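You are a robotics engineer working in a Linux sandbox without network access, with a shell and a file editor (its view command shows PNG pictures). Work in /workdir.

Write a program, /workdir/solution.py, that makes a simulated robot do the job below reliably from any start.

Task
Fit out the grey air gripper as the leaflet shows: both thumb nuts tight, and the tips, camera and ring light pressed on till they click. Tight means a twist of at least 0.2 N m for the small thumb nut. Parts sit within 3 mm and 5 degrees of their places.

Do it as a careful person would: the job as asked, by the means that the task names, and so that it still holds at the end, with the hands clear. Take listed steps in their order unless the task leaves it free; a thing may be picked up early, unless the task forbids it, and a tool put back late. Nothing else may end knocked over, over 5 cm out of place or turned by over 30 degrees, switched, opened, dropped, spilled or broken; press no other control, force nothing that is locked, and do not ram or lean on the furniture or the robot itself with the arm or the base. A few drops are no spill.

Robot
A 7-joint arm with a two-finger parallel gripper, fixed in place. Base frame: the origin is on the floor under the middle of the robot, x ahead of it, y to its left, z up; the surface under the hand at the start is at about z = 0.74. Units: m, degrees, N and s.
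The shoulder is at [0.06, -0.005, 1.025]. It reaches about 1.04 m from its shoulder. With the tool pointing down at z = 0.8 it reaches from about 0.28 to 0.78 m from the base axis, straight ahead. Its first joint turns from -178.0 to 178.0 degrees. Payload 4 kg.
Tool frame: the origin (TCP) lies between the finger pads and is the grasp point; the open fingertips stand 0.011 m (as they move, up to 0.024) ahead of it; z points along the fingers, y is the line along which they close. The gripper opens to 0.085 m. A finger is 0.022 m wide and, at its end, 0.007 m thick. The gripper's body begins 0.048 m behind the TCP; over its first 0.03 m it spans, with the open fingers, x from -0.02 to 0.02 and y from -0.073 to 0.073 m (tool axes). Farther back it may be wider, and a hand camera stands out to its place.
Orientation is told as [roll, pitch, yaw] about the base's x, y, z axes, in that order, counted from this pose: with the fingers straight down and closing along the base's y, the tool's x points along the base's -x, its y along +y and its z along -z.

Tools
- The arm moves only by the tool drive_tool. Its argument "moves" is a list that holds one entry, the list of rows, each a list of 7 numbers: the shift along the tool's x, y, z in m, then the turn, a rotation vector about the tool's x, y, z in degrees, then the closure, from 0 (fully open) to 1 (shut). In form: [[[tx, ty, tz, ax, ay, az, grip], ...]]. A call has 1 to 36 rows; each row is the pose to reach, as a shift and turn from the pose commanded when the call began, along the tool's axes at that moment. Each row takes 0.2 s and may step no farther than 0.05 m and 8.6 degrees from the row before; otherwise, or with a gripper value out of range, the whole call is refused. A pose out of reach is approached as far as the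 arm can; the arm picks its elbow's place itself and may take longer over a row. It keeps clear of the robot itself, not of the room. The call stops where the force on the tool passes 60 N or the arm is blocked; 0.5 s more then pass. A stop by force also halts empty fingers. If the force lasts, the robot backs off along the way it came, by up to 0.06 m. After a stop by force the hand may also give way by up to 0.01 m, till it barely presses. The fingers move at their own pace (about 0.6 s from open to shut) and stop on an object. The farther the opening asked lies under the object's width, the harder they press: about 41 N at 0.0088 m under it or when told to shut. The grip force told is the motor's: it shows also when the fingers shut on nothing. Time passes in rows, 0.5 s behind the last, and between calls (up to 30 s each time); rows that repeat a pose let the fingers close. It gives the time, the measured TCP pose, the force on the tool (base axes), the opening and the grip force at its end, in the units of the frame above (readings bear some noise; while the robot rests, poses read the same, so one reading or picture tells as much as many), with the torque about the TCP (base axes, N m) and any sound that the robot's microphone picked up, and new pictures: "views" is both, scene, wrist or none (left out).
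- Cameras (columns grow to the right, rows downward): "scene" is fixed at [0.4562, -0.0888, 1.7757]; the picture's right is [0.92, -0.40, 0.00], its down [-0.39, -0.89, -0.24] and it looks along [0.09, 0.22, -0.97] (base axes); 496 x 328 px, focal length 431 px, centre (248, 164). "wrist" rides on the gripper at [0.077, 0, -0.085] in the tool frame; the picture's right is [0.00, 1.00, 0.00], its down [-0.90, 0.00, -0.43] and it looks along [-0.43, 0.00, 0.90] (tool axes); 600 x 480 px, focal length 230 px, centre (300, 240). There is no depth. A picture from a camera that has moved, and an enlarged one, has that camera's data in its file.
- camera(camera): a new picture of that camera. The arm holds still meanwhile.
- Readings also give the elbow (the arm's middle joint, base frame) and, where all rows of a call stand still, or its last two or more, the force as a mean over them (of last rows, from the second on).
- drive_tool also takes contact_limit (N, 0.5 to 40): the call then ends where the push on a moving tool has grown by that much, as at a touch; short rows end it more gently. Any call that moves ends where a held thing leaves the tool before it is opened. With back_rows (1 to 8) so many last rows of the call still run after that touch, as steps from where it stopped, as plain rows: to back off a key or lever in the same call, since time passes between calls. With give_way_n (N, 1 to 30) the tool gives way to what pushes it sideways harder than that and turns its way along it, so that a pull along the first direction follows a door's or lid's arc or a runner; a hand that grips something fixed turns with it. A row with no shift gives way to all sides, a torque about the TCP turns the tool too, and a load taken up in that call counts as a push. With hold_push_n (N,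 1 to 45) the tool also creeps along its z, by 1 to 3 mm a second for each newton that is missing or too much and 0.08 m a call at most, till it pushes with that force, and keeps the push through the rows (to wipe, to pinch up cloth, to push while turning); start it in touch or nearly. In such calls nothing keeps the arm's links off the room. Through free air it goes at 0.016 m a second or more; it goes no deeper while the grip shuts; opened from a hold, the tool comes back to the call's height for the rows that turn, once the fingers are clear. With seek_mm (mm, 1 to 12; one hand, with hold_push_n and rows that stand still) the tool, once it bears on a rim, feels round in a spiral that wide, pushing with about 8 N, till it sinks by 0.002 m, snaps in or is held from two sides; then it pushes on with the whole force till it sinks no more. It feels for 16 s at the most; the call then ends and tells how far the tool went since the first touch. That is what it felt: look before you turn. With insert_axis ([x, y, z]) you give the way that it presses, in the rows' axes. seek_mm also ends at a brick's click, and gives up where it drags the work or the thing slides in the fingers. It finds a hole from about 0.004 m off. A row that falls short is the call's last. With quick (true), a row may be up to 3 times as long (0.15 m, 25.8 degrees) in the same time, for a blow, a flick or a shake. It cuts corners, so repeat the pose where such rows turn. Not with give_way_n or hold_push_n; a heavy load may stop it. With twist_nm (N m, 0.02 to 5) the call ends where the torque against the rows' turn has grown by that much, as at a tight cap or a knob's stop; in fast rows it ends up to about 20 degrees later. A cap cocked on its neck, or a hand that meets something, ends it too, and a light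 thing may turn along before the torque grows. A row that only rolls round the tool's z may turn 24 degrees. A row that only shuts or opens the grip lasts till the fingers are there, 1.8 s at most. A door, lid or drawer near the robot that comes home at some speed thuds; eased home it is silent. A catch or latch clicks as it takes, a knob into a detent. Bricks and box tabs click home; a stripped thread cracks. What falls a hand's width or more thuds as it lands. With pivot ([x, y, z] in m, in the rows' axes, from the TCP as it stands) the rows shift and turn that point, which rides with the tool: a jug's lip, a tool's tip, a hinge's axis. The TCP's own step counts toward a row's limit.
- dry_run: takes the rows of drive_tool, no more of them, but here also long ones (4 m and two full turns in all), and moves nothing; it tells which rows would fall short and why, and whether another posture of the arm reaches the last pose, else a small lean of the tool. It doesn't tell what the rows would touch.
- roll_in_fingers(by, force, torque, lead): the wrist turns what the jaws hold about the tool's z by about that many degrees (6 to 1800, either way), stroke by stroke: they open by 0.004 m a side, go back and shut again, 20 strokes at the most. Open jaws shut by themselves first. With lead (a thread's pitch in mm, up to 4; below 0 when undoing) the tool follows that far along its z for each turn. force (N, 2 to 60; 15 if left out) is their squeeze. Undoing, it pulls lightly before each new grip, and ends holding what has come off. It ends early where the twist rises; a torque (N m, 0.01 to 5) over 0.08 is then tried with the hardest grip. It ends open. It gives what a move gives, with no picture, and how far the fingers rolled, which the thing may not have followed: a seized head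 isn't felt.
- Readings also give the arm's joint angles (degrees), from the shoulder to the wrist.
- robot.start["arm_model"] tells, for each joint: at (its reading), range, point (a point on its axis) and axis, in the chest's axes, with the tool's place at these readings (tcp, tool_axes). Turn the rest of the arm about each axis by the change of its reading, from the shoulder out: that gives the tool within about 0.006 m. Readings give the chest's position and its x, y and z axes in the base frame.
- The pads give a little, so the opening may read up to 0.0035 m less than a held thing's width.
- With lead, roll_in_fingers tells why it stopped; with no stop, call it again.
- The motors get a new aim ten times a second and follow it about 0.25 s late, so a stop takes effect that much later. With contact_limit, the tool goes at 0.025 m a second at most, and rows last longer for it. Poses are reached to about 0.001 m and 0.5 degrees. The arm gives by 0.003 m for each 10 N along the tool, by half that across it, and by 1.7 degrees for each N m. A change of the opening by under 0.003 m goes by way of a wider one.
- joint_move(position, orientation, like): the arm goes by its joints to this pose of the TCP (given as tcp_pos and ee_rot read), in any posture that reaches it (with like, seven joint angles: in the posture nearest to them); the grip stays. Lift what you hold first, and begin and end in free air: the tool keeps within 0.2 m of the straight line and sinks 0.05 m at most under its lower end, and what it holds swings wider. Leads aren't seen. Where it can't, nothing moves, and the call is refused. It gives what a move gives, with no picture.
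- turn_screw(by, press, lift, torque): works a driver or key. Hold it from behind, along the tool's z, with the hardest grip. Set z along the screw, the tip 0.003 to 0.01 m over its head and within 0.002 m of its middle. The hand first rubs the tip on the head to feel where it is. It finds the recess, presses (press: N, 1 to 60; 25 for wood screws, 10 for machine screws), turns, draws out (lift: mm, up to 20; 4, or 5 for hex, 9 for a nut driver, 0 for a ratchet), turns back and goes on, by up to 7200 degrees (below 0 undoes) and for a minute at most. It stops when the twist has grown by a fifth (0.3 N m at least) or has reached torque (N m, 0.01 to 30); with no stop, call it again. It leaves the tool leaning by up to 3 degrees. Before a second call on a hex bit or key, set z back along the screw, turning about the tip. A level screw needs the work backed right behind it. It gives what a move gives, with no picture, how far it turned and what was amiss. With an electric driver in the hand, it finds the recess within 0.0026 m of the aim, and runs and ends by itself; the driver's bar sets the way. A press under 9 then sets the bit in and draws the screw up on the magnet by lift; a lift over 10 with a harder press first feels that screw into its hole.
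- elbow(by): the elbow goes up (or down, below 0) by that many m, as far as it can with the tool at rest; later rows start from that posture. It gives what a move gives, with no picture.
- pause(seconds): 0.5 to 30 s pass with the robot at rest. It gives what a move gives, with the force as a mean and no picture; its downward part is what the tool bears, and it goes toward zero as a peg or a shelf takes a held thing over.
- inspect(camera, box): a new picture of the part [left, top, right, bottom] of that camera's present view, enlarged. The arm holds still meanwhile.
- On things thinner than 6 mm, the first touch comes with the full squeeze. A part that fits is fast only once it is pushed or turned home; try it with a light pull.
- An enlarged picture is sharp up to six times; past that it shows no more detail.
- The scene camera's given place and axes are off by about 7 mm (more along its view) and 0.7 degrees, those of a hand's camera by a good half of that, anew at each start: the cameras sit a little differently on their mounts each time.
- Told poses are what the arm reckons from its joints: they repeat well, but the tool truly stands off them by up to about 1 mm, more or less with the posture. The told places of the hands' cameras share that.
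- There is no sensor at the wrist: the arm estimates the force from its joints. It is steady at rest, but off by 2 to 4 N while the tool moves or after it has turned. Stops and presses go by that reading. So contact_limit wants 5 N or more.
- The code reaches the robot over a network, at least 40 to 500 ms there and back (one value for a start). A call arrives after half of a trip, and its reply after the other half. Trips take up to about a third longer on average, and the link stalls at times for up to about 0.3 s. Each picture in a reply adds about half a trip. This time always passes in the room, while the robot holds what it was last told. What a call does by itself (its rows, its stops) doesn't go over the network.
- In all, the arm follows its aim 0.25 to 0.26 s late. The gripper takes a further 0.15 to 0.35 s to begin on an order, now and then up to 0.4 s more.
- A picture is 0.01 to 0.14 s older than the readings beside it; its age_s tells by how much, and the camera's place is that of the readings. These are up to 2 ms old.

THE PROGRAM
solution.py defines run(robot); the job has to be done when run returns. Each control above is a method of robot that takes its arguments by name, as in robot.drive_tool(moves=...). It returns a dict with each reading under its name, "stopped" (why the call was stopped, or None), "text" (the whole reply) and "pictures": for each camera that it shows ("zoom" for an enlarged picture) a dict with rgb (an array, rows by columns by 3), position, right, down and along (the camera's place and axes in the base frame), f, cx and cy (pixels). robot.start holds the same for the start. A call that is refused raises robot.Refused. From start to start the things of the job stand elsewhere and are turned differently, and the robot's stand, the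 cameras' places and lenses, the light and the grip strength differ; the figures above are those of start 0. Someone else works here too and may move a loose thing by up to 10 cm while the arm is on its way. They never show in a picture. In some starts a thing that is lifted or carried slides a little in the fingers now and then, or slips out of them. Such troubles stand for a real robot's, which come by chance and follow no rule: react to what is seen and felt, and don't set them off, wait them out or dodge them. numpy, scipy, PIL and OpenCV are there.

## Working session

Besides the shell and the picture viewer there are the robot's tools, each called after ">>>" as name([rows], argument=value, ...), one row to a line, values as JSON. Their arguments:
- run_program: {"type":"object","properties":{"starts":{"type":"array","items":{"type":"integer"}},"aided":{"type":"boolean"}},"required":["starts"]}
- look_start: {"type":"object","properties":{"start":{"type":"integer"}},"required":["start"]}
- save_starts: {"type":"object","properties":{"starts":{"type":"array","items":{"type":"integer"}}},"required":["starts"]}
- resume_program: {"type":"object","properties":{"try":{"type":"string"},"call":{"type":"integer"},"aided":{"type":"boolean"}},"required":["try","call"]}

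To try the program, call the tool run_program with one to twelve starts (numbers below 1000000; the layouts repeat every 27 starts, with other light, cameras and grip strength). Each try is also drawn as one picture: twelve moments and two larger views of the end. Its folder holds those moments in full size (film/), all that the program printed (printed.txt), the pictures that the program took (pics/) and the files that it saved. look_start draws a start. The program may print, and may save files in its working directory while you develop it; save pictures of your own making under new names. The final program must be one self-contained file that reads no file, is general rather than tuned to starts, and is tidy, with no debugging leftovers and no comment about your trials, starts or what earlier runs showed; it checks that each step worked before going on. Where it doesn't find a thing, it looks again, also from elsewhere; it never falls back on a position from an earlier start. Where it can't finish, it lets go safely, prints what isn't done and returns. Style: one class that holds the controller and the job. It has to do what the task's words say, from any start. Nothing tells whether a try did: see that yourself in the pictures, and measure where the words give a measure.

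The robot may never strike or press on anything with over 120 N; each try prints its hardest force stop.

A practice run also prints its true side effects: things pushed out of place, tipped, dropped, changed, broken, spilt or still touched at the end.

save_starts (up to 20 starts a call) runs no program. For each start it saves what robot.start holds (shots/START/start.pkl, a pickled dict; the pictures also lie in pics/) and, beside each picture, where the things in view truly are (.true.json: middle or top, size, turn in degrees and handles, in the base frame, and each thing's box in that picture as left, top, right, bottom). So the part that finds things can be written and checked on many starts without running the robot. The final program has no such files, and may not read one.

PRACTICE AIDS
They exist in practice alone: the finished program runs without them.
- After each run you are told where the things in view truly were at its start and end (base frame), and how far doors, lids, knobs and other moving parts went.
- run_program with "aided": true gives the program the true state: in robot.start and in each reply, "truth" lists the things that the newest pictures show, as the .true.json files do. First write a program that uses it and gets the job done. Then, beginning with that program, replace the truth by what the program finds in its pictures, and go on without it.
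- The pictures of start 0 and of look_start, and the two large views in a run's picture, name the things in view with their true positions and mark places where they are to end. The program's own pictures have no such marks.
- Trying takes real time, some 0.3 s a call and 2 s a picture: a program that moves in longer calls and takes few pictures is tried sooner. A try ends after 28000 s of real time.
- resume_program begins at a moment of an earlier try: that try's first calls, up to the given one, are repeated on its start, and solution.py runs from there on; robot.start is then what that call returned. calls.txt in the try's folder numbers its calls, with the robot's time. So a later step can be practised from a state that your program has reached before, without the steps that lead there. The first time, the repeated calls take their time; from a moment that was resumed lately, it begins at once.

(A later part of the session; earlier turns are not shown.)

```bash
cd /workdir && sed -n 421,900p src/f_job.py
```

```text
            self.set_fingers(plan.opening)
        self.travel(plan.hover)
        expected, part = planned.pose, self.measure_part(planned)
        if not part:
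            return None
        T = pose_change(part.kind, expected, part.pose) @ plan.tool
        if (apart(T, plan.tool) > min(plan.room, 3) or turn_between(T, plan.tool) > 4
                or clearance(hand(plan.opening), T, self.obstacles(part)) < 0.6 * plan.room):
            return None
        plan.tool = T
        return part, plan

    def pick(self, part, plan):
        """Takes up the part that the hand hovers over."""
        T = plan.tool
        if self.opening != plan.opening:
            self.set_fingers(plan.opening)
        corner = pose(plan.way_in) @ T
        down = climb(corner, self.aim[2, 3], 8)[::-1]
        self.follow(line(self.aim, down[0], 8) + down[1:] + [corner], contact_limit=10)
        self.move(T, 3, contact_limit=10)
        miss = inverse(self.tool) @ T
        in_hand = pose(miss[:3, 3] * (1, 0, 1), turn_of(miss) * (0, 1, 0)) @ inverse(plan.hold.pose)
        self.set_fingers(0)
        log("  grip", self.width, (self.tool - T)[:3, 3], self.reply["force"])  #DEV
        self.loose = [other for other in self.loose if other is not part]
        if not self.grips(plan.hold.width):
            self.set_fingers(plan.opening)
            self.move(corner, 5)
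            raise RuntimeError(f"the fingers missed the {part.kind.name}")
        self.held = Record(kind=part.kind, width=plan.hold.width, pose=in_hand)
        corner = pose(plan.way_out) @ T
        self.follow(line(self.aim, raised(T, 2), 4) + line(raised(T, 2), corner, 5) + [corner]
                    + climb(corner, corner[2, 3] + 30, 10))

    def hover_over(self, places):
        """Carries the held part over the best of the places and measures its hold; gives the plan and the picture."""
        kind = self.held.kind
        for _ in range(3):
            placing = plan_placing(kind, self.held.width, inverse(self.held.pose), places, self.obstacles(), self.tool)
            if not placing:
                break
            self.travel(placing.hover)
            poses = self.tool @ self.held.pose, raised(placing.place.pose, -8)
            view = self.look_closely([(kind.bulk, T) for T in poses], 14)
            self.measure_held(view)
            T = placing.place.pose @ inverse(self.held.pose)
            if apart(T, placing.tool) < 2.5 and turn_between(T, placing.tool) < 3:
                return placing, view
        raise RuntimeError(f"the {kind.name} sits badly in the fingers")

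    def lower(self, T, entry):
        """Lowers the tool toward T till it, or what it holds, bears; gives how far it stays over T."""
        self.move(raised(T, entry + 3), 8, contact_limit=8)
        self.free_force = self.force
        self.drive(line(self.aim, raised(T, entry + 2), 2) + line(raised(T, entry + 2), raised(T, -7), 2),
                   touching=True, contact_limit=6)
        log("  lower", (self.tool - T)[:3, 3], self.reply["force"], bool(self.reply["stopped"]), self.catches)  #DEV
        return self.tool[2, 3] - T[2, 3]

    def bear(self, way, force, give, catches=np.inf):
        """Bears ever harder in a direction till it feels that force, has gone as far as give or so many catches hold.

        Gives the greatest force that it felt.
        """
        start, felt = self.tool, 0.0
        for _ in range(10):
            if felt > force or (self.tool - start)[:3, 3] @ way > give or self.catches >= catches:
                break
            step = np.clip((force - felt) / 2.2, 1.5, 4.5)
            self.drive(line(self.aim, pose(way * step) @ self.aim, 1.6), touching=True)
            felt = max(felt, (self.free_force - self.force) @ way)
            log("  bear", (self.tool - start)[:3, 3], self.force - self.free_force, self.width, self.catches)  #DEV
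        return felt

    def let_go(self, rise):
        """Eases the load on the held part, opens the fingers and lifts them clear."""
        held, self.held = self.held, None
        self.drive(line(self.aim, raised(self.tool, -1.5 * held.kind.snaps), 4), touching=True)
        self.set_fingers(held.width + FINGER_ROOM - 2)
        self.follow(climb(self.aim, self.aim[2, 3] + rise, 10))

    def put_down(self, places):
        """Stands the held part on the table."""
        kind = self.held.kind
        placing, _ = self.hover_over(places)
        self.lower(placing.place.pose @ inverse(self.held.pose), 3)
        self.loose.append(Record(kind=kind, pose=placing.place.pose, score=1.0, sure=True, stray=False, rivals=[]))
        self.let_go(OVER_PARTS - lowest(hand(self.width), self.tool))

    def put_on(self, places):
        """Brings the held part home on one of the seats, and checks that it is there."""
        kind, catches = self.held.kind, self.catches + 1
        for nudge in NUDGES:
            placing, view = self.hover_over(places)
            seat = placing.place.seat
            home = self.measure_seat(view, seat) @ placing.place.spin
            T = home @ inverse(self.held.pose)
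            T = pose(nudge[0] * np.cross(UP, T[:3, 1]) + nudge[1] * T[:3, 1]) @ T
            gap = self.lower(T, kind.entry)
            if gap < -4:
                raise RuntimeError(f"the {kind.name} does not bear on its seat")
            if gap < (3 if kind is FINGER else kind.entry - 3):
                break
            self.move(placing.hover, 6)
            if abs(gap - kind.entry) < 8:
                self.held.pose = inverse(self.tool) @ raised(self.tool @ self.held.pose, kind.entry - 0.5 - gap)
        else:
            raise RuntimeError(f"the {kind.name} does not go onto its seat")
        if kind.snaps:
            self.bear(-UP, 25, gap + 1, catches)
        seat.pose = home
        self.let_go(kind.entry + HOVER + 12)
        self.check_seated(seat, home)
        seat.fast = kind is FINGER or (kind.snaps and self.catches >= catches)

    def press_home(self, seat):
        """Presses with the fingertips on a part that is on its seat but may not be home."""
        kind, home = seat.kind, self.seat_pose(seat)
        opening = 26 * (kind is RING)
        top = kind.bulk.corners[kind.bulk.corners[:, 2] == kind.bulk.high[2]].mean(0)
        hold = raised(pose(top), tip_ahead(opening)) @ POINTING_DOWN
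        places = [Record(pose=home @ pose(top, (0, 0, yaw)) @ pose(-top)) for yaw in range(0, 360, 30)]
        placing = plan_placing(kind, opening, hold, places, self.obstacles(seat), self.tool)
        if not placing:
            raise RuntimeError(f"the hand can't get at the {kind.name}")
        self.travel(placing.hover)
        self.check_seated(seat, seat.pose)
        self.set_fingers(opening)
        gap = self.lower(placing.tool, kind.entry)
        felt = self.bear(-UP, 19, gap + 3)
        gap, catches = self.tool[2, 3] - placing.tool[2, 3], self.catches
        log("  pressed", felt, gap, catches)  #DEV
        self.drive(line(self.aim, raised(self.tool, 3), 5))
        self.move(placing.hover)
        self.check_seated(seat, seat.pose)
        if felt < 15 or gap > 1.8 or self.catches < catches:
            raise RuntimeError(f"the {kind.name} does not click")
        seat.fast = True

    def fit(self, kind):
        """Fits one more part of this kind, by way of a free spot on the table where it lies awkwardly."""
        vacancies = wanted = len(self.free_seats(kind))
        misses = 0
        for _ in range(12):
            if len(self.known(kind)) < wanted:
                self.search(kind)
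                wanted = min(len(self.known(kind)), vacancies)
            if len(self.free_seats(kind)) < vacancies:
                return
            if not wanted:
                raise RuntimeError(f"no {kind.name} was found")
            if found := self.close_in(kind):
                part, plan = found
                self.pick(part, plan)
                if plan.places[0].seat:
                    return self.put_on(plan.places)
                self.put_down(plan.places)
            misses = 0 if found else misses + 1
            if misses % 4 == 3:
                self.forget(kind)
        raise RuntimeError(f"no good hold on the {kind.name} was found")

    # ------------------------------------------------------------------ tightening nuts

    def spin_down(self, grip, depth):
        """Runs a nut that far down its stud with light strokes about this tool pose; they slip once it is home."""
        width, lead = NUT.grips[0].width, THREAD_PITCH * STROKE / 360
        sweep = np.linspace(STROKE / 2, -STROKE / 2, 6)
        for strokes in np.arange(3 * np.ceil(depth / lead / 3)).reshape(-1, 3):
            path = []
            for stroke in strokes:
                path += [grip @ level(0, 0, min(stroke * lead, depth), angle) for angle in sweep]
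                path += [grip @ level(0, 0, min((stroke + k / 5) * lead, depth), -angle)
                         for k, angle in enumerate(sweep)]
            if self.drive(path, ([width + 7] * 6 + [width - 4.7] * 6) * 3, touching=True):
                raise RuntimeError(f"the arm was stopped: {self.reply['stopped']}")
            log("  strokes", self.tool[:3, 3], self.reply["force"], self.width, self.reply["gripper_force"])  #DEV
        self.drive([self.aim @ level(0, 0, 0, angle - STROKE / 2) for angle in sweep], [width + 7] * 6)

    def twist(self):
        """Twists the nut between the fingers with the hardest grip; tells whether the full torque was felt."""
        self.set_fingers(0)
        strong = self.reply["gripper_force"] > 30
        self.read(self.robot.roll_in_fingers(by=50, lead=THREAD_PITCH, force=40, torque=NUT_TORQUE))
        self.aim, self.opening = self.tool, self.width
        log("  roll", strong, [l for l in self.reply["text"].splitlines() if l.startswith(("stop", "fing", "heard"))])  #DEV
        return strong and "rose to the torque" in self.reply["text"]

    def thumb(self, grip):
        """Thumbs a nut on with the back of the shut fingers, for when the pads slip; tells whether it stood the twist.

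        It is done twice, half a facet apart, so that the push on the rim once adds to the twist. The push goes
        about straight out from the shoulder, so that two joints of the wrist share the load.
        """
        self.set_fingers(0)
        outward = np.clip(wrap(bearing(grip[:3, 3] - SHOULDER) + 5 - bearing(self.body[:, 1])), -18, 18)
        twists = []
        for yaw in (outward - 7.5, outward + 7.5):
            T = grip @ level(0, 0, -4, -yaw)
            inward = T[:3, 1] * np.sign(T[:3, 1] @ self.body[:3, 1])
            onward = np.cross(UP, inward)
            beside = pose(-(NUT_RADIUS + 11) * inward - 3 * onward) @ T
            self.follow(line(self.aim, raised(beside, self.aim[2, 3] - beside[2, 3]), 10))
            self.move(beside, 8, contact_limit=10)
            self.free_force = self.force
            self.bear(inward, 25.5, 11)
            twists.append(self.bear(onward, 21, 6) * NUT_RADIUS / 1000)
            touch = self.tool
            self.follow(line(self.aim, touch, 6) + line(touch, pose(-7 * inward) @ touch, 4))
        log("  thumb", twists)  #DEV
        return np.mean(twists) > TIGHT

    def tighten(self, seat):
        """Screws a nut that is on its stud down and tightens it."""
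        width, home = NUT.grips[0].width, TABLE + NUT_SEAT
        hold = min((level(0, 0, 5.5 + tip_ahead(width), yaw) @ POINTING_DOWN for yaw in (0, 180)),
                   key=lambda hold: abs(roll_of(self.seat_pose(seat) @ hold)))
        wound = level(0, 0, 0, STROKE / 2)
        tight = False
        for _ in range(4):
            self.travel(raised(self.seat_pose(seat) @ hold @ wound, 24))
            self.set_fingers(width + 7)
            stud = self.measure_seat(self.look_closely([(NUT.bulk, seat.pose)], 30), seat)
            self.check_seated(seat, raised(stud, seat.pose[2, 3] - stud[2, 3]))
            left = np.clip(seat.pose[2, 3] - home, 0, THREAD_LENGTH)
            log("  nut left", seat.pose[2, 3] - home, tight)  #DEV
            if tight and left < 2.2:
                seat.fast = True
                return
            depth = THREAD_LENGTH if left > 4 else left + 0.3
            grip = raised(stud, home - stud[2, 3]) @ hold
            self.move(raised(grip @ wound, depth + 3), 8, contact_limit=10)
            self.spin_down(raised(grip, depth), depth)
            seat.pose = raised(seat.pose, home + 1 - seat.pose[2, 3])
            tight = self.twist()
            self.move(raised(self.aim, 16))
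            tight = tight or self.thumb(grip)
        raise RuntimeError("a thumb nut does not come tight")

    # ------------------------------------------------------------------ the whole job

    def advance(self):
        """Does the next step of the leaflet."""
        due = [seat for seat in self.seats if not seat.fast]
        begun = [seat for seat in due if seat.kind is due[0].kind and seat.pose is not None]
        if not self.surveyed:
            self.survey()
        elif not due:
            self.check_all()
        elif not begun:
            self.fit(due[0].kind)
        elif begun[0].kind is NUT:
            self.tighten(begun[0])
        else:
            self.press_home(begun[0])

    def back_off(self):
        """After a setback: lays down what the fingers still hold, upright if it can, and lifts the hand clear."""
        self.drive(line(self.aim, self.tool, 5))
        if self.held:
            kind, T, obstacles = self.held.kind, self.tool @ self.held.pose, self.obstacles()
            as_it_is = pose((*-T[:2, 3], TABLE - lowest(self.riders(), self.tool))) @ T
            for rests in (kind.rests[:1], [as_it_is]):
                places = table_places(kind, roomy_spot(T[:3, 3], obstacles), rests)
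                placing = plan_placing(kind, self.held.width, inverse(self.held.pose), places, obstacles, self.tool)
                if placing:
                    self.travel(placing.hover)
                    break
            low = raised(self.aim, TABLE - 10 - lowest(self.riders(), self.tool))
            self.drive(line(self.aim, low, 3), touching=True, contact_limit=6)
            self.let_go(30)
        else:
            self.set_fingers(min(self.width + 6, FULL_OPENING))
        self.drive(climb(self.aim, TABLE + 250, 12))

    def work(self):
        """Goes on till the job is done, or till time or patience runs out."""
        setbacks, in_a_row = 0, 0
        while not self.finished and in_a_row <= SETBACKS_IN_A_ROW:
            try:
                if in_a_row:
                    self.back_off()
                if setbacks >= SETBACKS_ALLOWED or in_a_row == SETBACKS_IN_A_ROW or self.reply["time"] > TIME_ALLOWED:
                    break
                if STOP_AFTER == "survey" and self.surveyed: return  #DEV
                self.advance()
                in_a_row = 0
            except (RuntimeError, self.robot.Refused) as setback:
                setbacks, in_a_row = setbacks + 1, in_a_row + 1
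                print(f"Setback: {setback}")
        undone = [seat.kind.name for seat in self.seats if not seat.fast]
        print("The air gripper is fitted out." if self.finished else "Not done: " + ", ".join(undone or ["last check"]))


def run(robot):
    Fitter(robot).work()
```

```bash
cd /workdir && cat src/a_geom.py src/b_models.py
```

```text
"""Fits out the air gripper: fingers, thumb nuts, rubber tips, camera and ring light.

Lengths are in millimetres and angles in degrees; metres appear only in the robot's calls.
Poses are 4 x 4 matrices.
"""
import functools
import heapq
import itertools
from operator import itemgetter
from types import SimpleNamespace as Record

import cv2
import numpy as np
from scipy.optimize import differential_evolution
from scipy.spatial import ConvexHull
from scipy.spatial.transform import Rotation

first = itemgetter(0)

# ---------------------------------------------------------------------------- poses


def pose(place=(0, 0, 0), turn=(0, 0, 0)):
    """The pose with this origin, turned by a rotation vector."""
    T = np.eye(4)
    T[:3, :3] = cv2.Rodrigues(np.radians(np.asarray(turn, float)))[0]
    T[:3, 3] = place
    return T


def level(x, y, z, yaw=0.0):
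    return pose((x, y, z), (0, 0, yaw))


def inverse(T):
    back = np.eye(4)
    back[:3, :3] = T[:3, :3].T
    back[:3, 3] = -T[:3, 3] @ T[:3, :3]
    return back


def apply(T, points):
    return np.asarray(points, float) @ T[:3, :3].T + T[:3, 3]


def raised(T, by):
    return pose((0, 0, by)) @ T


def turn_of(T):
    return Rotation.from_matrix(T[:3, :3]).as_rotvec(degrees=True)


def apart(A, B):
    return length(A[:3, 3] - B[:3, 3])


def turn_between(A, B):
    return np.degrees(np.arccos(np.clip(((A[:3, :3] * B[:3, :3]).sum() - 1) / 2, -1, 1)))


def bearing(vector):
    return np.degrees(np.arctan2(vector[1], vector[0]))


def angle_between(a, b):
    return np.degrees(np.arctan2(np.linalg.norm(np.cross(a, b)), np.dot(a, b)))


def wrap(angle, period=360.0):
    return (angle + period / 2) % period - period / 2


def length(vector):
    return np.linalg.norm(vector, axis=-1)


# ---------------------------------------------------------------------------- shapes


def block(xs, ys, zs):
    """Corners of a box with these ranges."""
    return np.array(list(itertools.product(xs, ys, zs)), float)


def turned(profile, x=0.0, y=0.0, sides=40):
    """Corners of a turned piece with this profile of (radius, height)."""
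    a = np.arange(sides) * 2 * np.pi / sides
    return np.vstack([np.c_[x + r * np.cos(a), y + r * np.sin(a), np.full(sides, z)] for r, z in profile])


def shape(solids, circles=(), spacing=1.5):
    """A thing made of convex solids and of flat circles (x, y, z, radius, facing up or down).

    It holds each solid's planes, and points along all edges with the two faces that meet there.
    """
    corners, planes, rows = [], [], []

    def add_edge(piece, a, b, face_a, face_b):
        base = sum(map(len, corners))
        span = length(piece[a] - piece[b]) / spacing
        count = max(1, int(span))
        rows.extend((base + a, base + b, (k + 0.5) / count, span / count, *face_a, *face_b) for k in range(count))

    for piece in solids:
        hull = ConvexHull(piece)
        planes.append(np.unique(hull.equations.round(5), axis=0))
        for i, neighbours in enumerate(hull.neighbors):
            for k, j in enumerate(neighbours):
                if i < j and hull.equations[i, :3] @ hull.equations[j, :3] < 0.9999:
                    add_edge(piece, *np.delete(hull.simplices[i], k), hull.equations[i, :3], hull.equations[j, :3])
        corners.append(piece)
    for x, y, z, radius, up in circles:
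        piece = turned([(radius, z)], x, y)
        for k in range(len(piece)):
            add_edge(piece, k, (k + 1) % len(piece), (0, 0, up), (0, 0, up))
        corners.append(piece)
    rows, corners = np.array(rows), np.vstack(corners)
    a, b = corners[rows[:, 0].astype(int)], corners[rows[:, 1].astype(int)]
    bend = (rows[:, 4:7] * rows[:, 7:]).sum(1)
    low, high = corners.min(0), corners.max(0)
    return Record(solids=list(solids), planes=planes, corners=corners, low=low, high=high, middle=(low + high) / 2,
                  radius=length(corners - (low + high) / 2).max(), points=a + rows[:, 2:3] * (b - a),
                  tangents=(b - a) / length(b - a)[:, None], weights=np.sqrt(rows[:, 3]),
                  rows=rows,  #DEV
                  faces=(rows[:, 4:7], rows[:, 7:]), sharp=(bend < 0.8) | (bend > 0.9999))


def hidden(thing, eye, points, margin=-0.05):
    """Which points the thing, grown by the margin, hides from the eye; all in the thing's frame."""
    out = np.zeros(len(points), bool)
    for planes in thing.planes:
        start = points @ planes[:, :3].T + planes[:, 3] - margin
        rate = planes[:, :3] @ eye + planes[:, 3] - margin - start
        cross = -start / np.where(np.abs(rate) < 1e-9, 1e-9, rate)
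        enter = np.where(rate <= -1e-9, cross, 0).max(1, initial=0)
        leave = np.where(rate > -1e-9, cross, 1).min(1, initial=1)
        out |= enter < leave
    return out


def behind(things, eye, points, margin=-0.05):
    """Which points any of these (shape, pose) hides from the eye."""
    out = np.zeros(len(points), bool)
    for thing, T in things:
        out |= hidden(thing, apply(inverse(T), eye), apply(inverse(T), points), margin)
    return out


def lowest(things, T=np.eye(4)):
    """The height of the lowest corner of these (shape, pose), all moved by T."""
    return min(apply(T @ P, thing.corners)[:, 2].min() for thing, P in things)


def distance(thing, points):
    """How far the points, in the thing's frame, are at least outside it."""
    return np.min([(points @ planes[:, :3].T + planes[:, 3]).max(1) for planes in thing.planes], axis=0)


# ---------------------------------------------------------------------------- the robot

TABLE = 740.0
SHOULDER = np.array([60.0, 0.0, 1025.0])
UPPER_ARM, FOREARM, WRIST_BEHIND = 420.8, 314.3, 309.5
WRIST_REACH, WRIST_BEND = 718.0, 111.0
FULL_OPENING = 85.2
UP = np.array([0.0, 0.0, 1.0])
POINTING_DOWN = np.diag([-1.0, 1.0, -1.0, 1.0])
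HAND_EYE = np.array([77.0, 0.0, -85.0])
NOMINAL_MOUNT = pose((77, 0, -85), (0, -25.5, 0)) @ level(0, 0, 0, 90)  #DEV


def tip_ahead(opening):
    """How far the fingertips stand ahead of the TCP; they swing forward as they shut."""
    return np.sqrt(57.5 ** 2 - (opening / 2 - 5.7) ** 2) - 33.0


def slab(half_depth, outline):
    """Corners of a plate with this outline in y and z."""
    return np.array([(x, y, z) for x in (-half_depth, half_depth) for y, z in outline], float)


@functools.lru_cache(None)
def hand_shape(opening, whole=True):
    """The gripper in the tool's frame; the whole hand has the camera and the wrist too."""
    h, t = opening / 2, tip_ahead(opening)
    swing = np.radians(46 * (1 - opening / FULL_OPENING) - 7)
    ky, kz = 30.6 + 31.7 * np.cos(swing), -83.5 + 31.7 * np.sin(swing)
    side = [np.vstack([block((-x, x), (h, h + 7.5), (t - z,)) for x, z in ((9, 0), (11, 2), (11, 38))]),
            slab(7.5, [(h + 7, t - 7), (h + 12, t - 9), (h + 14.5, t - 14), (h + 14.5, t - 45), (h + 7, t - 45)]),
            slab(14, [(h + 2, t - 38), (h + 14, t - 38), (h + 30, t - 46), (h + 32, t - 51), (ky + 6, kz + 3),
                      (ky + 5, kz - 5), (31, -92), (20, -80)]),
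            slab(19.5, [(h + 2, t - 39), (h + 12, t - 39), (h + 14, t - 46), (20, -82), (7, -78)])]
    palm = np.vstack([block((-17, 17), (-22, 22), (-62,)), turned([(41, -84), (41, -142)], sides=12)])
    rest = [turned([(41, -142), (48, -200), (48, -350)], sides=8), block((-54, -30), (-21, 21), (-114, -76)),
            np.vstack([block((60, 102), (-17, 17), (-116, -74)), block((36,), (-6, 6), (-124, -110))]),
            block((30, 80), (-48, 48), (-162, -134))]
    return shape(side + [piece * (1, -1, 1) for piece in side] + [palm] + rest * whole, spacing=5)


# ---------------------------------------------------------------------------- the things
# The body's x runs along its jaws, and the camera's socket is on its -y side.

JAW_TOP, STUD_X, SOCKET_Y, NUT_SEAT = 95.0, 66.0, -62.0, 103.0
THREAD_PITCH, THREAD_LENGTH = 1.0, 6.3


def both_sides(solids):
    return solids + [piece * (-1, 1, 1) for piece in solids]


BODY = shape([block((-85.4, 85.4), (-25.7, 25.7), (30.7, 84.6)), turned([(43.8, 0), (43.8, 4.9)], sides=60),
              turned([(28.6, 4.9), (28.6, 30.7)]), block((-18.9, 18.9), (-81, -25.7), (49.6, 54.3)),
              block((-19, 19), (-81, -78.4), (54.3, 64.1)), block((-19, 19), (-45.5, -42.9), (54.3, 64.1))]
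             + both_sides([block((16.45, 19.05), (-81, -42.9), (54.3, 64.1)),
                           block((14.5, 81.3), (-12.4, 12.4), (84.6, JAW_TOP)),
                           turned([(2.92, JAW_TOP), (2.92, 114.6), (2, 115.9)], STUD_X),
                           turned([(2.45, JAW_TOP), (2.45, 100.2), (1.25, 101.9)], 40)]))
AIR_FITTINGS = shape(both_sides([block((49.5, 60.5), (-38, -26), (39, 52))]))
BODY_BULK = shape([block((-86, 86), (-26, 26), (30, 85)), turned([(45, 0), (45, 6)], sides=16),
                   turned([(29.5, 6), (29.5, 30)], sides=12), block((-19, 19), (-81, -26), (49, 55)),
                   block((-19, 19), (-81, -43), (55, 64.5)), block((-82, 82), (-13, 13), (85, JAW_TOP))]
                  + both_sides([block((63, 69), (-3, 3), (JAW_TOP, 116))]) + AIR_FITTINGS.solids, spacing=4)
BODY_SURROUND = shape([block((-110, 110), (62, 95), (-1, 1)), block((-60, 60), (-140, -106), (-1, 1))]
                      + both_sides([block((111, 146), (-70, 70), (-1, 1)), block((52, 111), (-100, -62), (-1, 1))]),
                      spacing=50)
LEAFLET_PROFILE = [(-96.5, 0), (60, 265), (63, 263), (-93, 0)]
LEAFLET_FACE = shape([slab(210, LEAFLET_PROFILE)], spacing=8)
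LEAFLET_SURROUND = shape([block((-240, 240), (-150, -108), (-1, 1))]
                         + both_sides([slab(20, LEAFLET_PROFILE) + (240, 0, 0)]), spacing=50)
LEAFLET_BULK = shape([slab(220, [(-101, 0), (53, 275), (70, 275), (108, 0)])], spacing=8)


def kind_of_part(name, blocks, profiles, circles, colour, grips, spin, rests, entry, dark=False, snaps=True):
    """A sort of part. It stands on its origin, and looks the same after each spin about its z.

    It is made of blocks, of turned profiles that each stand at some x, and of flat circles. The colour is a test of a
    pixel's tints, and a dark part has black pieces too. A grip is (width, the ends of the line that the pads bear on,
    bearings of the hand, cost). The rests are the turns in which it can lie when it has toppled, and the entry is how
    far it slides onto its seat.
    """
    def solids(sides):
        return [block(*ranges) for ranges in blocks] + [turned(profile, x, sides=sides) for x, profile in profiles]

    bulk = shape(solids(16), spacing=4)
    grips = [Record(width=width, spots=np.linspace(a, b, 20), span=length(np.subtract(a, b)), bearings=bearings,
                    cost=cost) for width, a, b, bearings, cost in grips]
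    turns = [pose(turn=turn) for turn in [(0, 0, 0), *rests]]
    return Record(name=name, shape=shape(solids(40), circles, spacing=1.0), bulk=bulk, colour=colour, dark=dark,
                  grips=grips, spin=spin, spins=[level(0, 0, 0, yaw) for yaw in range(0, 360, spin)],
                  rests=[raised(turn, TABLE - lowest([(bulk, turn)])) for turn in turns], entry=entry, snaps=snaps)


def is_blue(red, blue, bright):
    return np.where(bright > 0.15, (blue - red > 0.58) & (blue > 0.25), (blue - red > 0.75) & (blue > 0.42))


def is_brass(red, blue, bright):
    return np.where(bright > 0.3, blue - red < 0.07, blue < -0.3) & (red > -0.25) & (red < 0.45)


def is_orange(red, blue, bright):
    return red > 0.5


def is_green(red, blue, bright):
    return (red < -0.35) & (blue < 0.1)


def is_black_or_white(red, blue, bright):
    return ((blue - red > 0.08) & (blue - red < 0.5) & (red > -0.3)) | (bright < -0.9)


def is_grey(red, blue, bright):
    return (blue - red > 0.19) | (bright < -1.0)


def is_paper(red, blue, bright):
    return (blue - red > 0.075) & (blue - red < 0.195) & (bright > -1.0)


ANY_SPIN = 15
FINGER = kind_of_part(
    "finger", blocks=[((-31.7, 31.7), (-9.75, 9.75), (0, 7.9)), ((-31.6, -20.4), (-7.85, 7.85), (7.9, 54.7))],
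    profiles=[(-26, [(3, 54.7), (3, 63.8), (1.8, 66)])], circles=[(-8, 0, 7.9, 3.05, 1), (18, 0, 7.9, 3.55, 1)],
    grips=[(16, (-26, 0, 14), (-26, 0, 54), (0, 180), 0), (12, (-26, 0, 14), (-26, 0, 54), (90, 270), 1.5),
           (20, (0, 0, 4), (30, 0, 4), (0, 180), 4), (6, (-26, 0, 56), (-26, 0, 64), range(0, 360, 30), 5)],
    colour=is_blue, spin=360, rests=[(92, 0, 0), (-92, 0, 0), (0, -90, 0)], entry=21, dark=True, snaps=False)
NUT = kind_of_part(
    "thumb nut", blocks=[],
    profiles=[(0, [(8.1, 0), (8.1, 4.9)]), (0, [(12.3, 4.9), (12.8, 5.7), (12.8, 14.1), (12.3, 14.9)])],
    circles=[(0, 0, 14.9, 3.3, 1), (0, 0, 0, 3.3, -1)], grips=[(26, (0, 0, 5.5), (0, 0, 14.5), (0,), 0)],
    colour=is_brass, spin=ANY_SPIN, rests=[(0, 90, 0), (0, 180, 0), (0, 44, 0)], entry=6.7, snaps=False)
TIP = kind_of_part(
    "rubber tip", blocks=[], profiles=[(0, [(7.5, 0), (7.5, 17.8), (4.3, 25.3)])], circles=[(0, 0, 0, 3.3, -1)],
    grips=[(15, (0, 0, 2), (0, 0, 17.5), (0,), 0)], colour=is_orange, spin=ANY_SPIN, rests=[(0, 90, 0)], entry=11)
CAMERA = kind_of_part(
    "camera", blocks=[((-14.25, 14.25), (-14.25, 14.25), (0, 29.5))],
    profiles=[(0, [(13, 29.5), (13, 39.6)]), (0, [(10.05, 39.6), (10.05, 52), (8.85, 54.6)])], circles=[],
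    grips=[(29, (0, 0, 11), (0, 0, 29), (0,), 0), (20, (0, 0, 41), (0, 0, 52), range(0, 90, 15), 3.5)],
    colour=is_green, spin=90, rests=[(0, 90, 0)], entry=10, dark=True)
RING = kind_of_part(
    "ring light", blocks=[], profiles=[(0, [(22, 0), (22, 12)])],
    circles=[(0, 0, 12.95, 20.5, 1), (0, 0, 12.95, 12.35, 1), (0, 0, 12, 10.4, 1), (0, 0, 0, 10.4, -1)],
    grips=[(44, (0, 0, 1.5), (0, 0, 12), (0,), 0)],
    colour=is_black_or_white, spin=ANY_SPIN, rests=[(0, 90, 0), (0, 180, 0)], entry=15, dark=True)
KINDS = (FINGER, NUT, TIP, CAMERA, RING)


def leaflet_seats():
    """Where the parts go: each on the body, or on the part of another seat. A nut's seat is the start of its thread."""
    def seat(kind, local, host=None):
        return Record(kind=kind, local=local, host=host, pose=None, fast=False)

    fingers = [seat(FINGER, level(0, 0, 0, yaw) @ level(48, 0, JAW_TOP)) for yaw in (0, 180)]
    camera = seat(CAMERA, level(0, SOCKET_Y, 55.2))
    nuts = [seat(NUT, level(x, 0, NUT_SEAT + THREAD_LENGTH)) for x in (STUD_X, -STUD_X)]
    tips = [seat(TIP, level(-26, 0, 55), finger) for finger in fingers]
    return [*fingers, *nuts, *tips, camera, seat(RING, level(0, 0, 40.1), camera)]
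```

```bash
cd /workdir && cat src/c_fit.py src/d_see.py
```

```text
# ---------------------------------------------------------------------------- edge fitting


def project(view, points):
    """Array coordinates (column, row) of points in the camera's frame."""
    return view.f * points[..., :2] / np.maximum(points[..., 2:], 1.0) + view.centre


def in_picture(view, pixels, border=3):
    rows, columns = view.rgb.shape[:2]
    return ((pixels >= border) & (pixels <= (columns - 1 - border, rows - 1 - border))).all(-1)


def visible_edges(view, thing, T, screens=()):
    """Indices of the edge points in sight. T and the screens' poses are in the camera's frame."""
    eye = inverse(T)[:3, 3]
    rays = eye - thing.points
    a, b = ((face * rays).sum(1) > 0 for face in thing.faces)
    index = np.flatnonzero(np.where(thing.sharp, a | b, a != b))
    index = index[in_picture(view, project(view, apply(T, thing.points[index])))]
    index = index[~hidden(thing, eye, thing.points[index])]
    for screen, S in screens:
        back = inverse(S)
        index = index[~hidden(screen, back[:3, 3], apply(back @ T, thing.points[index]), 0.6)]
    return index


def edge_offsets(view, pixels, normals, reach, keep=5):
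    """Offsets and strengths of the strongest picture edges along each normal."""
    steps = np.arange(-reach - 2, reach + 3)
    line = pixels[:, None] + steps[:, None] * normals[:, None]
    side = normals[:, None, ::-1] * (1, -1)
    profile = sum(cv2.remap(view.smooth, (line + k * side).astype(np.float32), None, cv2.INTER_LINEAR,
                            borderMode=cv2.BORDER_REPLICATE) for k in (-1.5, 0, 1.5)) / 3
    slope = length(profile[:, 2:] - profile[:, :-2])
    before, here, after = slope[:, :-2], slope[:, 1:-1], slope[:, 2:]
    contrast = here / (6 + 0.1 * profile[:, 2:-2].mean(2))
    strength = np.where((here > before) & (here >= after) & (contrast > 0.6), contrast / (contrast + 1.5), 0)
    offset = steps[2:-2] + 0.5 * (after - before) / np.maximum(2 * here - before - after, 1e-6)
    best = np.argsort(-strength, axis=1)[:, :keep]
    strength = np.take_along_axis(strength, best, 1)
    return np.where(strength > 0, np.take_along_axis(offset, best, 1), 1e3), strength


def fit_edges(sightings, spread, reaches, start=None):
    """Finds the parameters that lay the shapes' edges on the pictures' edges.

    A sighting is (view, shape, function from the parameters to its pose in the camera's frame, screens).
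    The spread is the parameters' expected size and the reaches are the search widths, round by round.
    Returns the parameters and, for each sighting, the share of its edges that was found.
    """
    spread = np.asarray(spread, float)
    x = np.zeros(len(spread)) if start is None else np.array(start, float)
    shares = np.zeros(len(sightings))
    for reach in reaches:
        terms = []
        for number, (view, thing, place, screens) in enumerate(sightings):
            T = place(x)
            index = visible_edges(view, thing, T, screens)
            if len(index) < 8:
                continue
            points = thing.points[index]
            pixels = project(view, apply(T, points))
            along = project(view, apply(T, points + 0.1 * thing.tangents[index])) - pixels
            normals = along[:, ::-1] * (1, -1) / np.maximum(length(along), 1e-9)[:, None]
            scale = view.f / np.median(apply(T, points)[:, 2])
            slopes = np.stack([((project(view, apply(place(x + step), points)) - pixels) * normals).sum(1) / 0.01
                               for step in 0.01 * np.eye(len(x))], axis=1)
            width = int(max(3, reach * scale))
            weight = np.clip(length(along) / (0.1 * scale), 0, 1) * thing.weights[index]
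            terms.append((number, slopes, *edge_offsets(view, pixels, normals, width), width, scale, weight))
        change = np.zeros(len(x))
        for narrowing in (0.6, 0.5, 0.4, 0.3, 0.25):
            normal, right = np.diag(spread ** -2.0), -x / spread ** 2
            for number, slopes, offsets, strengths, width, scale, weight in terms:
                sigma = narrowing * width
                miss = offsets - (slopes @ change)[:, None]
                belief = strengths ** 2 * np.exp(-0.5 * (miss / sigma) ** 2)
                total = belief.sum(1) + 1e-12
                trust = weight * total / (total + 0.08) / max(sigma, 0.25 * scale) ** 2
                normal += slopes.T @ (slopes * trust[:, None])
                right += slopes.T @ (trust * (belief * offsets).sum(1) / total)
                shares[number] = np.average(np.abs(miss).min(1) < max(1.2, 0.4 * scale), weights=weight + 1e-9)
            change = np.linalg.solve(normal, right)
        x += change
    return x, shares


# ---------------------------------------------------------------------------- finding things in pictures


def make_view(picture, camera, screens=()):
    """A picture with its camera's pose and what screens it: (shape, pose in the camera's frame)."""
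    rgb = np.ascontiguousarray(picture["rgb"])
    return Record(rgb=rgb, smooth=cv2.GaussianBlur(rgb.astype(np.float32), (0, 0), 0.8), f=picture["f"],
                  centre=np.array([picture["cx"], picture["cy"]]) - 0.5, camera=camera, screens=list(screens))


def told_camera(picture):
    T = np.eye(4)
    T[:3, :3] = Rotation.from_matrix(np.c_[picture["right"], picture["down"], picture["along"]]).as_matrix()
    T[:3, 3] = 1000 * np.asarray(picture["position"])
    return T


def pixel_of(view, points):
    return project(view, apply(inverse(view.camera), points))


def point_at(view, pixel, height):
    """Where the pixel's ray meets the level plane of that height."""
    ray = view.camera[:3, :3] @ np.r_[(np.asarray(pixel) - view.centre) / view.f, 1]
    return view.camera[:3, 3] + ray * (height - view.camera[2, 3]) / min(ray[2], -1e-3)


def paint(canvas, view, solids, T, value=1, origin=(0, 0)):
    """Fills in the outlines of convex solids that have the pose T in the camera's frame."""
    for piece in solids:
        points = apply(T, piece)
        front, behind = points[points[:, 2] > 10], points[points[:, 2] <= 10, None]
        if len(front):
            cuts = front + (behind - front) * (10 - front[:, 2:]) / (behind - front)[..., 2:]
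            points = np.vstack([front, cuts.reshape(-1, 3)])
            outline = cv2.convexHull(np.round((project(view, points) - origin) * 8).astype(np.int32))
            cv2.fillConvexPoly(canvas, outline, value, shift=3)
    return canvas


def covered(view, things, grow=0):
    """The mask of the pixels under these (shape, pose in the camera's frame)."""
    canvas = np.zeros(view.rgb.shape[:2], np.uint8)
    for thing, T in things:
        paint(canvas, view, thing.solids, T)
    return cv2.dilate(canvas, np.ones((2 * grow + 1,) * 2, np.uint8)) > 0


def table_colour(view):
    """The colour of the table, which is the large warm surface in a wide picture."""
    pixels = view.smooth[::3, ::3].reshape(-1, 3)
    pixels = pixels[pixels.mean(1) > 60]
    warmth = np.log((pixels[:, 0] + 1) / (pixels[:, 2] + 1))
    return np.median(pixels[np.abs(warmth - np.percentile(warmth, 85)) < 0.05], axis=0)


def tints(view, table):
    """For each pixel, as logarithms against the table: red over green, blue over green, brightness."""
    red, green, blue = np.moveaxis(np.log(view.smooth / table + 0.03), 2, 0)
    return red - green, blue - green, (red + green + blue) / 3


def plan_view(view, values, xs, ys, height):
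    """The picture's values laid out on a level grid."""
    grid = np.stack([*np.meshgrid(xs, ys), np.full((len(ys), len(xs)), height)], axis=-1)
    return cv2.remap(values.astype(np.float32), pixel_of(view, grid).astype(np.float32), None, cv2.INTER_LINEAR)


def find_large_thing(views, colour, thing, surround, heights, around, radius, yaws, widest=None, cell=5.0):
    """The pose on the table at which the shape best covers pixels of that colour, and its surround none.

    Both are compared with the pictures in slices at these heights. Regions over the widest size don't count.
    """
    xs, ys = (np.arange(c - radius, c + radius, cell) for c in around[:2])
    layers = np.zeros((len(heights), len(ys), len(xs)), np.float32)
    for view in views:
        votes = np.where(colour(*tints(view, table_colour(view))), 1.0, -1.0) * ~covered(view, view.screens, 4)
        for layer, z in zip(layers, heights):
            plan = plan_view(view, votes, xs, ys, TABLE + z)
            if widest and z:
                disc = cv2.getStructuringElement(cv2.MORPH_ELLIPSE, (int(widest / cell),) * 2)
                plan[(cv2.morphologyEx((plan >= 0).astype(np.uint8), cv2.MORPH_OPEN, disc) > 0) & (plan > 0)] = 0
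            layer += plan
    half = int(length(surround.corners[:, :2]).max() / cell) + 1
    flat = np.array([(x, y, 0) for y in range(-half, half + 1) for x in range(-half, half + 1)]) * cell
    inside, outside = (np.array([(distance(solid, flat + (0, 0, z)) < cell / 2).reshape(2 * half + 1, -1)
                                 for z in heights]) for solid in (thing, surround))
    best = (-np.inf, None)
    for yaw in yaws:
        spin = cv2.getRotationMatrix2D((half, half), -float(yaw), 1)
        score = sum(cv2.filter2D(layer, -1, cv2.warpAffine(kernel, spin, kernel.shape), borderType=cv2.BORDER_CONSTANT)
                    for layer, kernel in zip(layers, inside / inside.sum() - outside / outside.sum()))
        row, column = np.unravel_index(score.argmax(), score.shape)
        if score[row, column] > best[0]:
            best = (score[row, column], level(xs[column], ys[row], TABLE, yaw))
    return best[1]


def seen_from(view, things):
    """These (shape, pose) in the camera's frame, with the view's own screens."""
    back = inverse(view.camera)
    return view.screens + [(thing, back @ T) for thing, T in things]


def refine(views, thing, T, spread, reaches, others=(), frame=None):
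    """The pose near T that fits the pictures' edges, and the share of its edges that was found.

    The spread tells how far it may shift along and turn about the frame's axes. The other things may screen it.
    """
    middle = apply(T, thing.middle)
    frame = pose(middle) if frame is None else frame
    local, free = inverse(frame) @ T, np.flatnonzero(spread)

    def moved(x):
        change = np.zeros(6)
        change[free] = x[:-1]
        return frame @ pose(change[:3], change[3:]) @ local

    def sighting(view):
        # The last parameter slides it along the line of sight, since blur alters how large a thing looks.
        back = inverse(view.camera)
        ray = apply(back, middle) / length(apply(back, middle))
        return view, thing, lambda x: pose(ray * x[-1]) @ back @ moved(x), seen_from(view, others)

    x, shares = fit_edges([sighting(view) for view in views], [*np.asarray(spread)[free], 40 / thing.radius], reaches)
    return moved(x), shares.mean()


def colour_mask(kind, tint):
    """The pixels of the part's colour, with the shaded ones beside them."""
    own = kind.colour(*tint)
    beside = cv2.dilate(own.view(np.uint8), np.ones((5, 5), np.uint8)) > 0
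    return own | (beside & (tint[2] < -0.4)) | (kind.dark & (tint[2] < -0.8))


def part_masks(view, table, kind, others):
    """The pixels that may show the part, and those that would show it if it were there."""
    tint, screened = tints(view, table), covered(view, seen_from(view, others), 1)
    mask = (colour_mask(kind, tint) & ~screened) | (kind.colour(*tint) & (kind is not RING))
    return mask, mask | ~screened


def blobs(mask):
    """(area, centre) of the mask's patches, the largest first."""
    _, _, stats, centres = cv2.connectedComponentsWithStats(
        cv2.morphologyEx(mask.view(np.uint8), cv2.MORPH_OPEN, np.ones((3, 3), np.uint8)))
    return sorted(zip(stats[1:, cv2.CC_STAT_AREA], centres[1:]), key=first, reverse=True)


def match_outline(view, thing, T, mask, open_to_view, slack):
    """How well the thing's outline can be laid on the mask by a shift of up to slack, and that shift in pixels."""
    seen = inverse(view.camera) @ T
    pixels = project(view, apply(seen, thing.corners))
    scale = view.f / max(apply(seen, thing.middle)[2], 50)
    rim, slack = int(5 * scale) + 2, int(slack * scale) + 1
    low = np.floor(pixels.min(0)) - rim
    size = np.minimum(np.ceil(pixels.max(0)) + rim - low + 1, 900).astype(int)
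    inside = paint(np.zeros(size[::-1], np.float32), view, thing.solids, seen, origin=low)
    around = cv2.dilate(inside, np.ones((2 * rim + 1,) * 2, np.uint8)) - inside

    def count(where, stamp):
        window = cv2.warpAffine(where.view(np.uint8), np.c_[np.eye(2), slack - low], tuple(size + 2 * slack))
        return cv2.matchTemplate(window.astype(np.float32), stamp, cv2.TM_CCORR)

    due = 0.8 * count(open_to_view, inside) + 0.2 * inside.sum()
    score = count(mask, inside) / (due + count(mask, around) + 1)
    row, column = np.unravel_index(score.argmax(), score.shape)
    return score[row, column], np.array([column, row]) - slack


def rest_on_table(view, kind, pixel, mask, open_to_view, fixed):
    """How a part that shows about this pixel rests on the table, with a score for the match."""
    def matches(rest):
        middle = apply(rest, kind.bulk.middle)
        for yaw in range(0, kind.spin if abs(rest[2, 2]) > 0.9 else 360, ANY_SPIN):
            centred = level(0, 0, 0, yaw) @ level(*-middle[:2], 0) @ rest
            T = level(*point_at(view, pixel, middle[2])[:2], 0) @ centred
            score, shift = match_outline(view, kind.bulk, T, mask, open_to_view, 0.7 * kind.bulk.radius)
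            yield (score - 0.1 * (rest is not kind.rests[0]),
                   level(*point_at(view, pixel + shift, middle[2])[:2], 0) @ centred)

    guesses = sorted((guess for rest in kind.rests for guess in heapq.nlargest(4, matches(rest), key=first)),
                     key=first, reverse=True)
    best = Record(kind=kind, pose=guesses[0][1], score=0.0, stray=False, rivals=[T for _, T in guesses])
    for score, guess in guesses:
        if score > max(0.45, best.score):
            T, share = refine([view], kind.shape, guess, (3, 3, 0, 0, 0, 10), (4, 3, 2, 2), fixed)
            if score * share > best.score:
                best.pose, best.score = T, score * share
                best.dev = (round(float(score), 2), round(float(share), 2))  #DEV
    return best


def spot_parts(view, table, body, fixed):
    """The loose parts that a wide picture shows on the table; the fixed things are (shape, pose)."""
    tint, found = tints(view, table), []
    screened = covered(view, seen_from(view, fixed), 2)
    fittings = covered(view, seen_from(view, [(AIR_FITTINGS, body)]), 2)
    others = covered(view, seen_from(view, [(thing, T) for thing, T in fixed if thing is not BODY_BULK]), 2)
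    for kind in KINDS:
        seeds = kind.colour(*tint) & ~(screened if kind is RING else others | (fittings & (kind is FINGER)))
        mask = seeds | (colour_mask(kind, tint) & ~screened)
        open_to_view = mask | ~screened
        if kind is CAMERA:
            seeds = mask & (cv2.dilate(seeds.view(np.uint8), np.ones((21, 21), np.uint8)) > 0)
        for area, centre in blobs(seeds):
            place = point_at(view, centre, TABLE + kind.bulk.middle[2])
            size = (kind.bulk.radius * view.f / apply(inverse(view.camera), place)[2]) ** 2
            if not max(12, 0.1 * size) < area < 5 * size or length(place - SHOULDER) > 1040:
                continue
            part = rest_on_table(view, kind, centre, mask, open_to_view, fixed)
            if part.score > 0.27 and all(apart(other.pose, part.pose) > 14 for other in found if other.kind is kind):
                found.append(part)
        screened |= covered(view, seen_from(view, [(part.kind.bulk, part.pose) for part in found]), 2)
    return found


def is_missing(view, table, part, others):
    """Whether the picture shows the part's place well, and the part isn't there."""
    kind, points = part.kind, apply(inverse(view.camera) @ part.pose, part.kind.bulk.points)
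    in_sight = (in_picture(view, project(view, points)) & (points[:, 2] > 30) & (length(points) < 500)
                & ~behind(seen_from(view, others), (0, 0, 0), points, -0.6))
    return (in_sight.mean() > 0.6
            and match_outline(view, kind.bulk, part.pose, *part_masks(view, table, kind, others), 3)[0] < 0.3)


def settle(views, thing, guesses, spread, reaches, others=(), frame=None):
    """The best of the fits that start from these guesses."""
    return max((refine(views, thing, T, spread, reaches, others, frame) for T in guesses), key=lambda fit: fit[1])


def stray_points(views, table, kind, lookalikes):
    """Points at which three or more pictures show the part's colour outside the lookalikes, the likeliest first."""
    rays = [(view.camera[:3, 3], point_at(view, centre, TABLE) - view.camera[:3, 3]) for view in views for _, centre
            in blobs(kind.colour(*tints(view, table)) & ~covered(view, seen_from(view, lookalikes), 2))[:6]]
    eyes, ways = np.reshape(rays, (-1, 2, 3)).transpose(1, 0, 2)
    across = np.eye(3) - ways[:, None] * ways[:, :, None] / length(ways)[:, None, None] ** 2

    def meeting(index):
        return np.linalg.solve(across[index].sum(0), np.einsum("nij,nj->i", across[index], eyes[index]))

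    found = []
    for pair in map(list, itertools.combinations(range(len(rays)), 2)):
        if angle_between(*ways[pair]) > 12 and -8 < meeting(pair)[2] - TABLE < 190:
            close = length(np.einsum("nij,nj->ni", across, meeting(pair) - eyes)) < 0.35 * kind.bulk.radius + 2
            if close.sum() >= 3 and close[pair].all():
                found.append((close.sum(), meeting(close)))
    return [point for _, point in sorted(found, key=first, reverse=True)]


def stray_poses(views, table, kind, point, others):
    """The poses about this point, turned any way, in which the part's outline best fits the pictures."""
    masks = [part_masks(view, table, kind, others) for view in views]
    axes = np.vstack([view.camera[:3, :2].T * view.f / apply(inverse(view.camera), point)[2] for view in views])
    guesses = []
    for turn in Rotation.random(100 + 8 * kind.spin, 0).as_rotvec(degrees=True):
        T = pose(point, turn) @ pose(-kind.bulk.middle)
        scores, shifts = zip(*(match_outline(view, kind.bulk, T, *mask, 0.5 * kind.bulk.radius + 5)
                               for view, mask in zip(views, masks)))
        shift = np.linalg.lstsq(axes, np.ravel(shifts), rcond=None)[0]
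        guesses.append((np.mean(scores) - 0.01 * length(axes @ shift - np.ravel(shifts)), pose(shift) @ T))
    return [T for _, T in heapq.nlargest(10, guesses, key=first)]


def calibrate(views, mount, body):
    """The camera's mount and the body's pose from close pictures all round it, and the shares of edges found."""
    tools = [view.camera @ inverse(mount) for view in views]
    guesses = [body @ pose((x, y, 0)) for x, y in ((0, 0), (0, 12), (0, -12), (12, 0), (-12, 0))]
    seen = [settle([view], BODY, guesses, (10, 10, 5, 0, 0, 2), (12, 8, 5, 3, 2, 1.5))[0] for view in views]
    rows = np.vstack([np.c_[np.eye(3)[:, :2], -tool[:3, :3]] for tool in tools])
    start = np.zeros(9 + 3 * len(views))
    start[:5] = np.linalg.lstsq(rows, np.ravel([T[:3, 3] - body[:3, 3] for T in seen]), rcond=None)[0]

    def poses(x):
        return pose(x[2:5]) @ mount @ pose(turn=x[5:8]), pose((*x[:2], 0)) @ body @ level(0, 0, 0, x[8])

    def place(k, x):
        camera, thing = poses(x)
        return inverse(pose(x[9 + 3 * k:12 + 3 * k]) @ tools[k] @ camera) @ thing

    sightings = [(view, BODY, functools.partial(place, k), view.screens) for k, view in enumerate(views)]
    spread = [20, 20, 8, 8, 8, 1, 1, 1, 3] + [0.2] * 3 * len(views)
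    x, shares = fit_edges(sightings, spread, (4, 3, 2, 1.5, 1, 1), start)
    return *poses(x), shares


def find_leaflet(views, body):
    """The pose of the leaflet on its easel, and the share of its edges that was found."""
    yaw = bearing(body[:, 0])
    T = find_large_thing(views, is_paper, LEAFLET_FACE, LEAFLET_SURROUND, heights=(0, 15, 35, 70, 110, 150),
                         around=apply(body, (0, 250, 0)), radius=650, yaws=yaw + np.arange(-48, 49, 3), cell=8.0)
    return refine(views[1:], LEAFLET_FACE, T, (20, 20, 0, 0, 0, 4), (20, 14, 10, 6, 4), [(BODY_BULK, body)])
```

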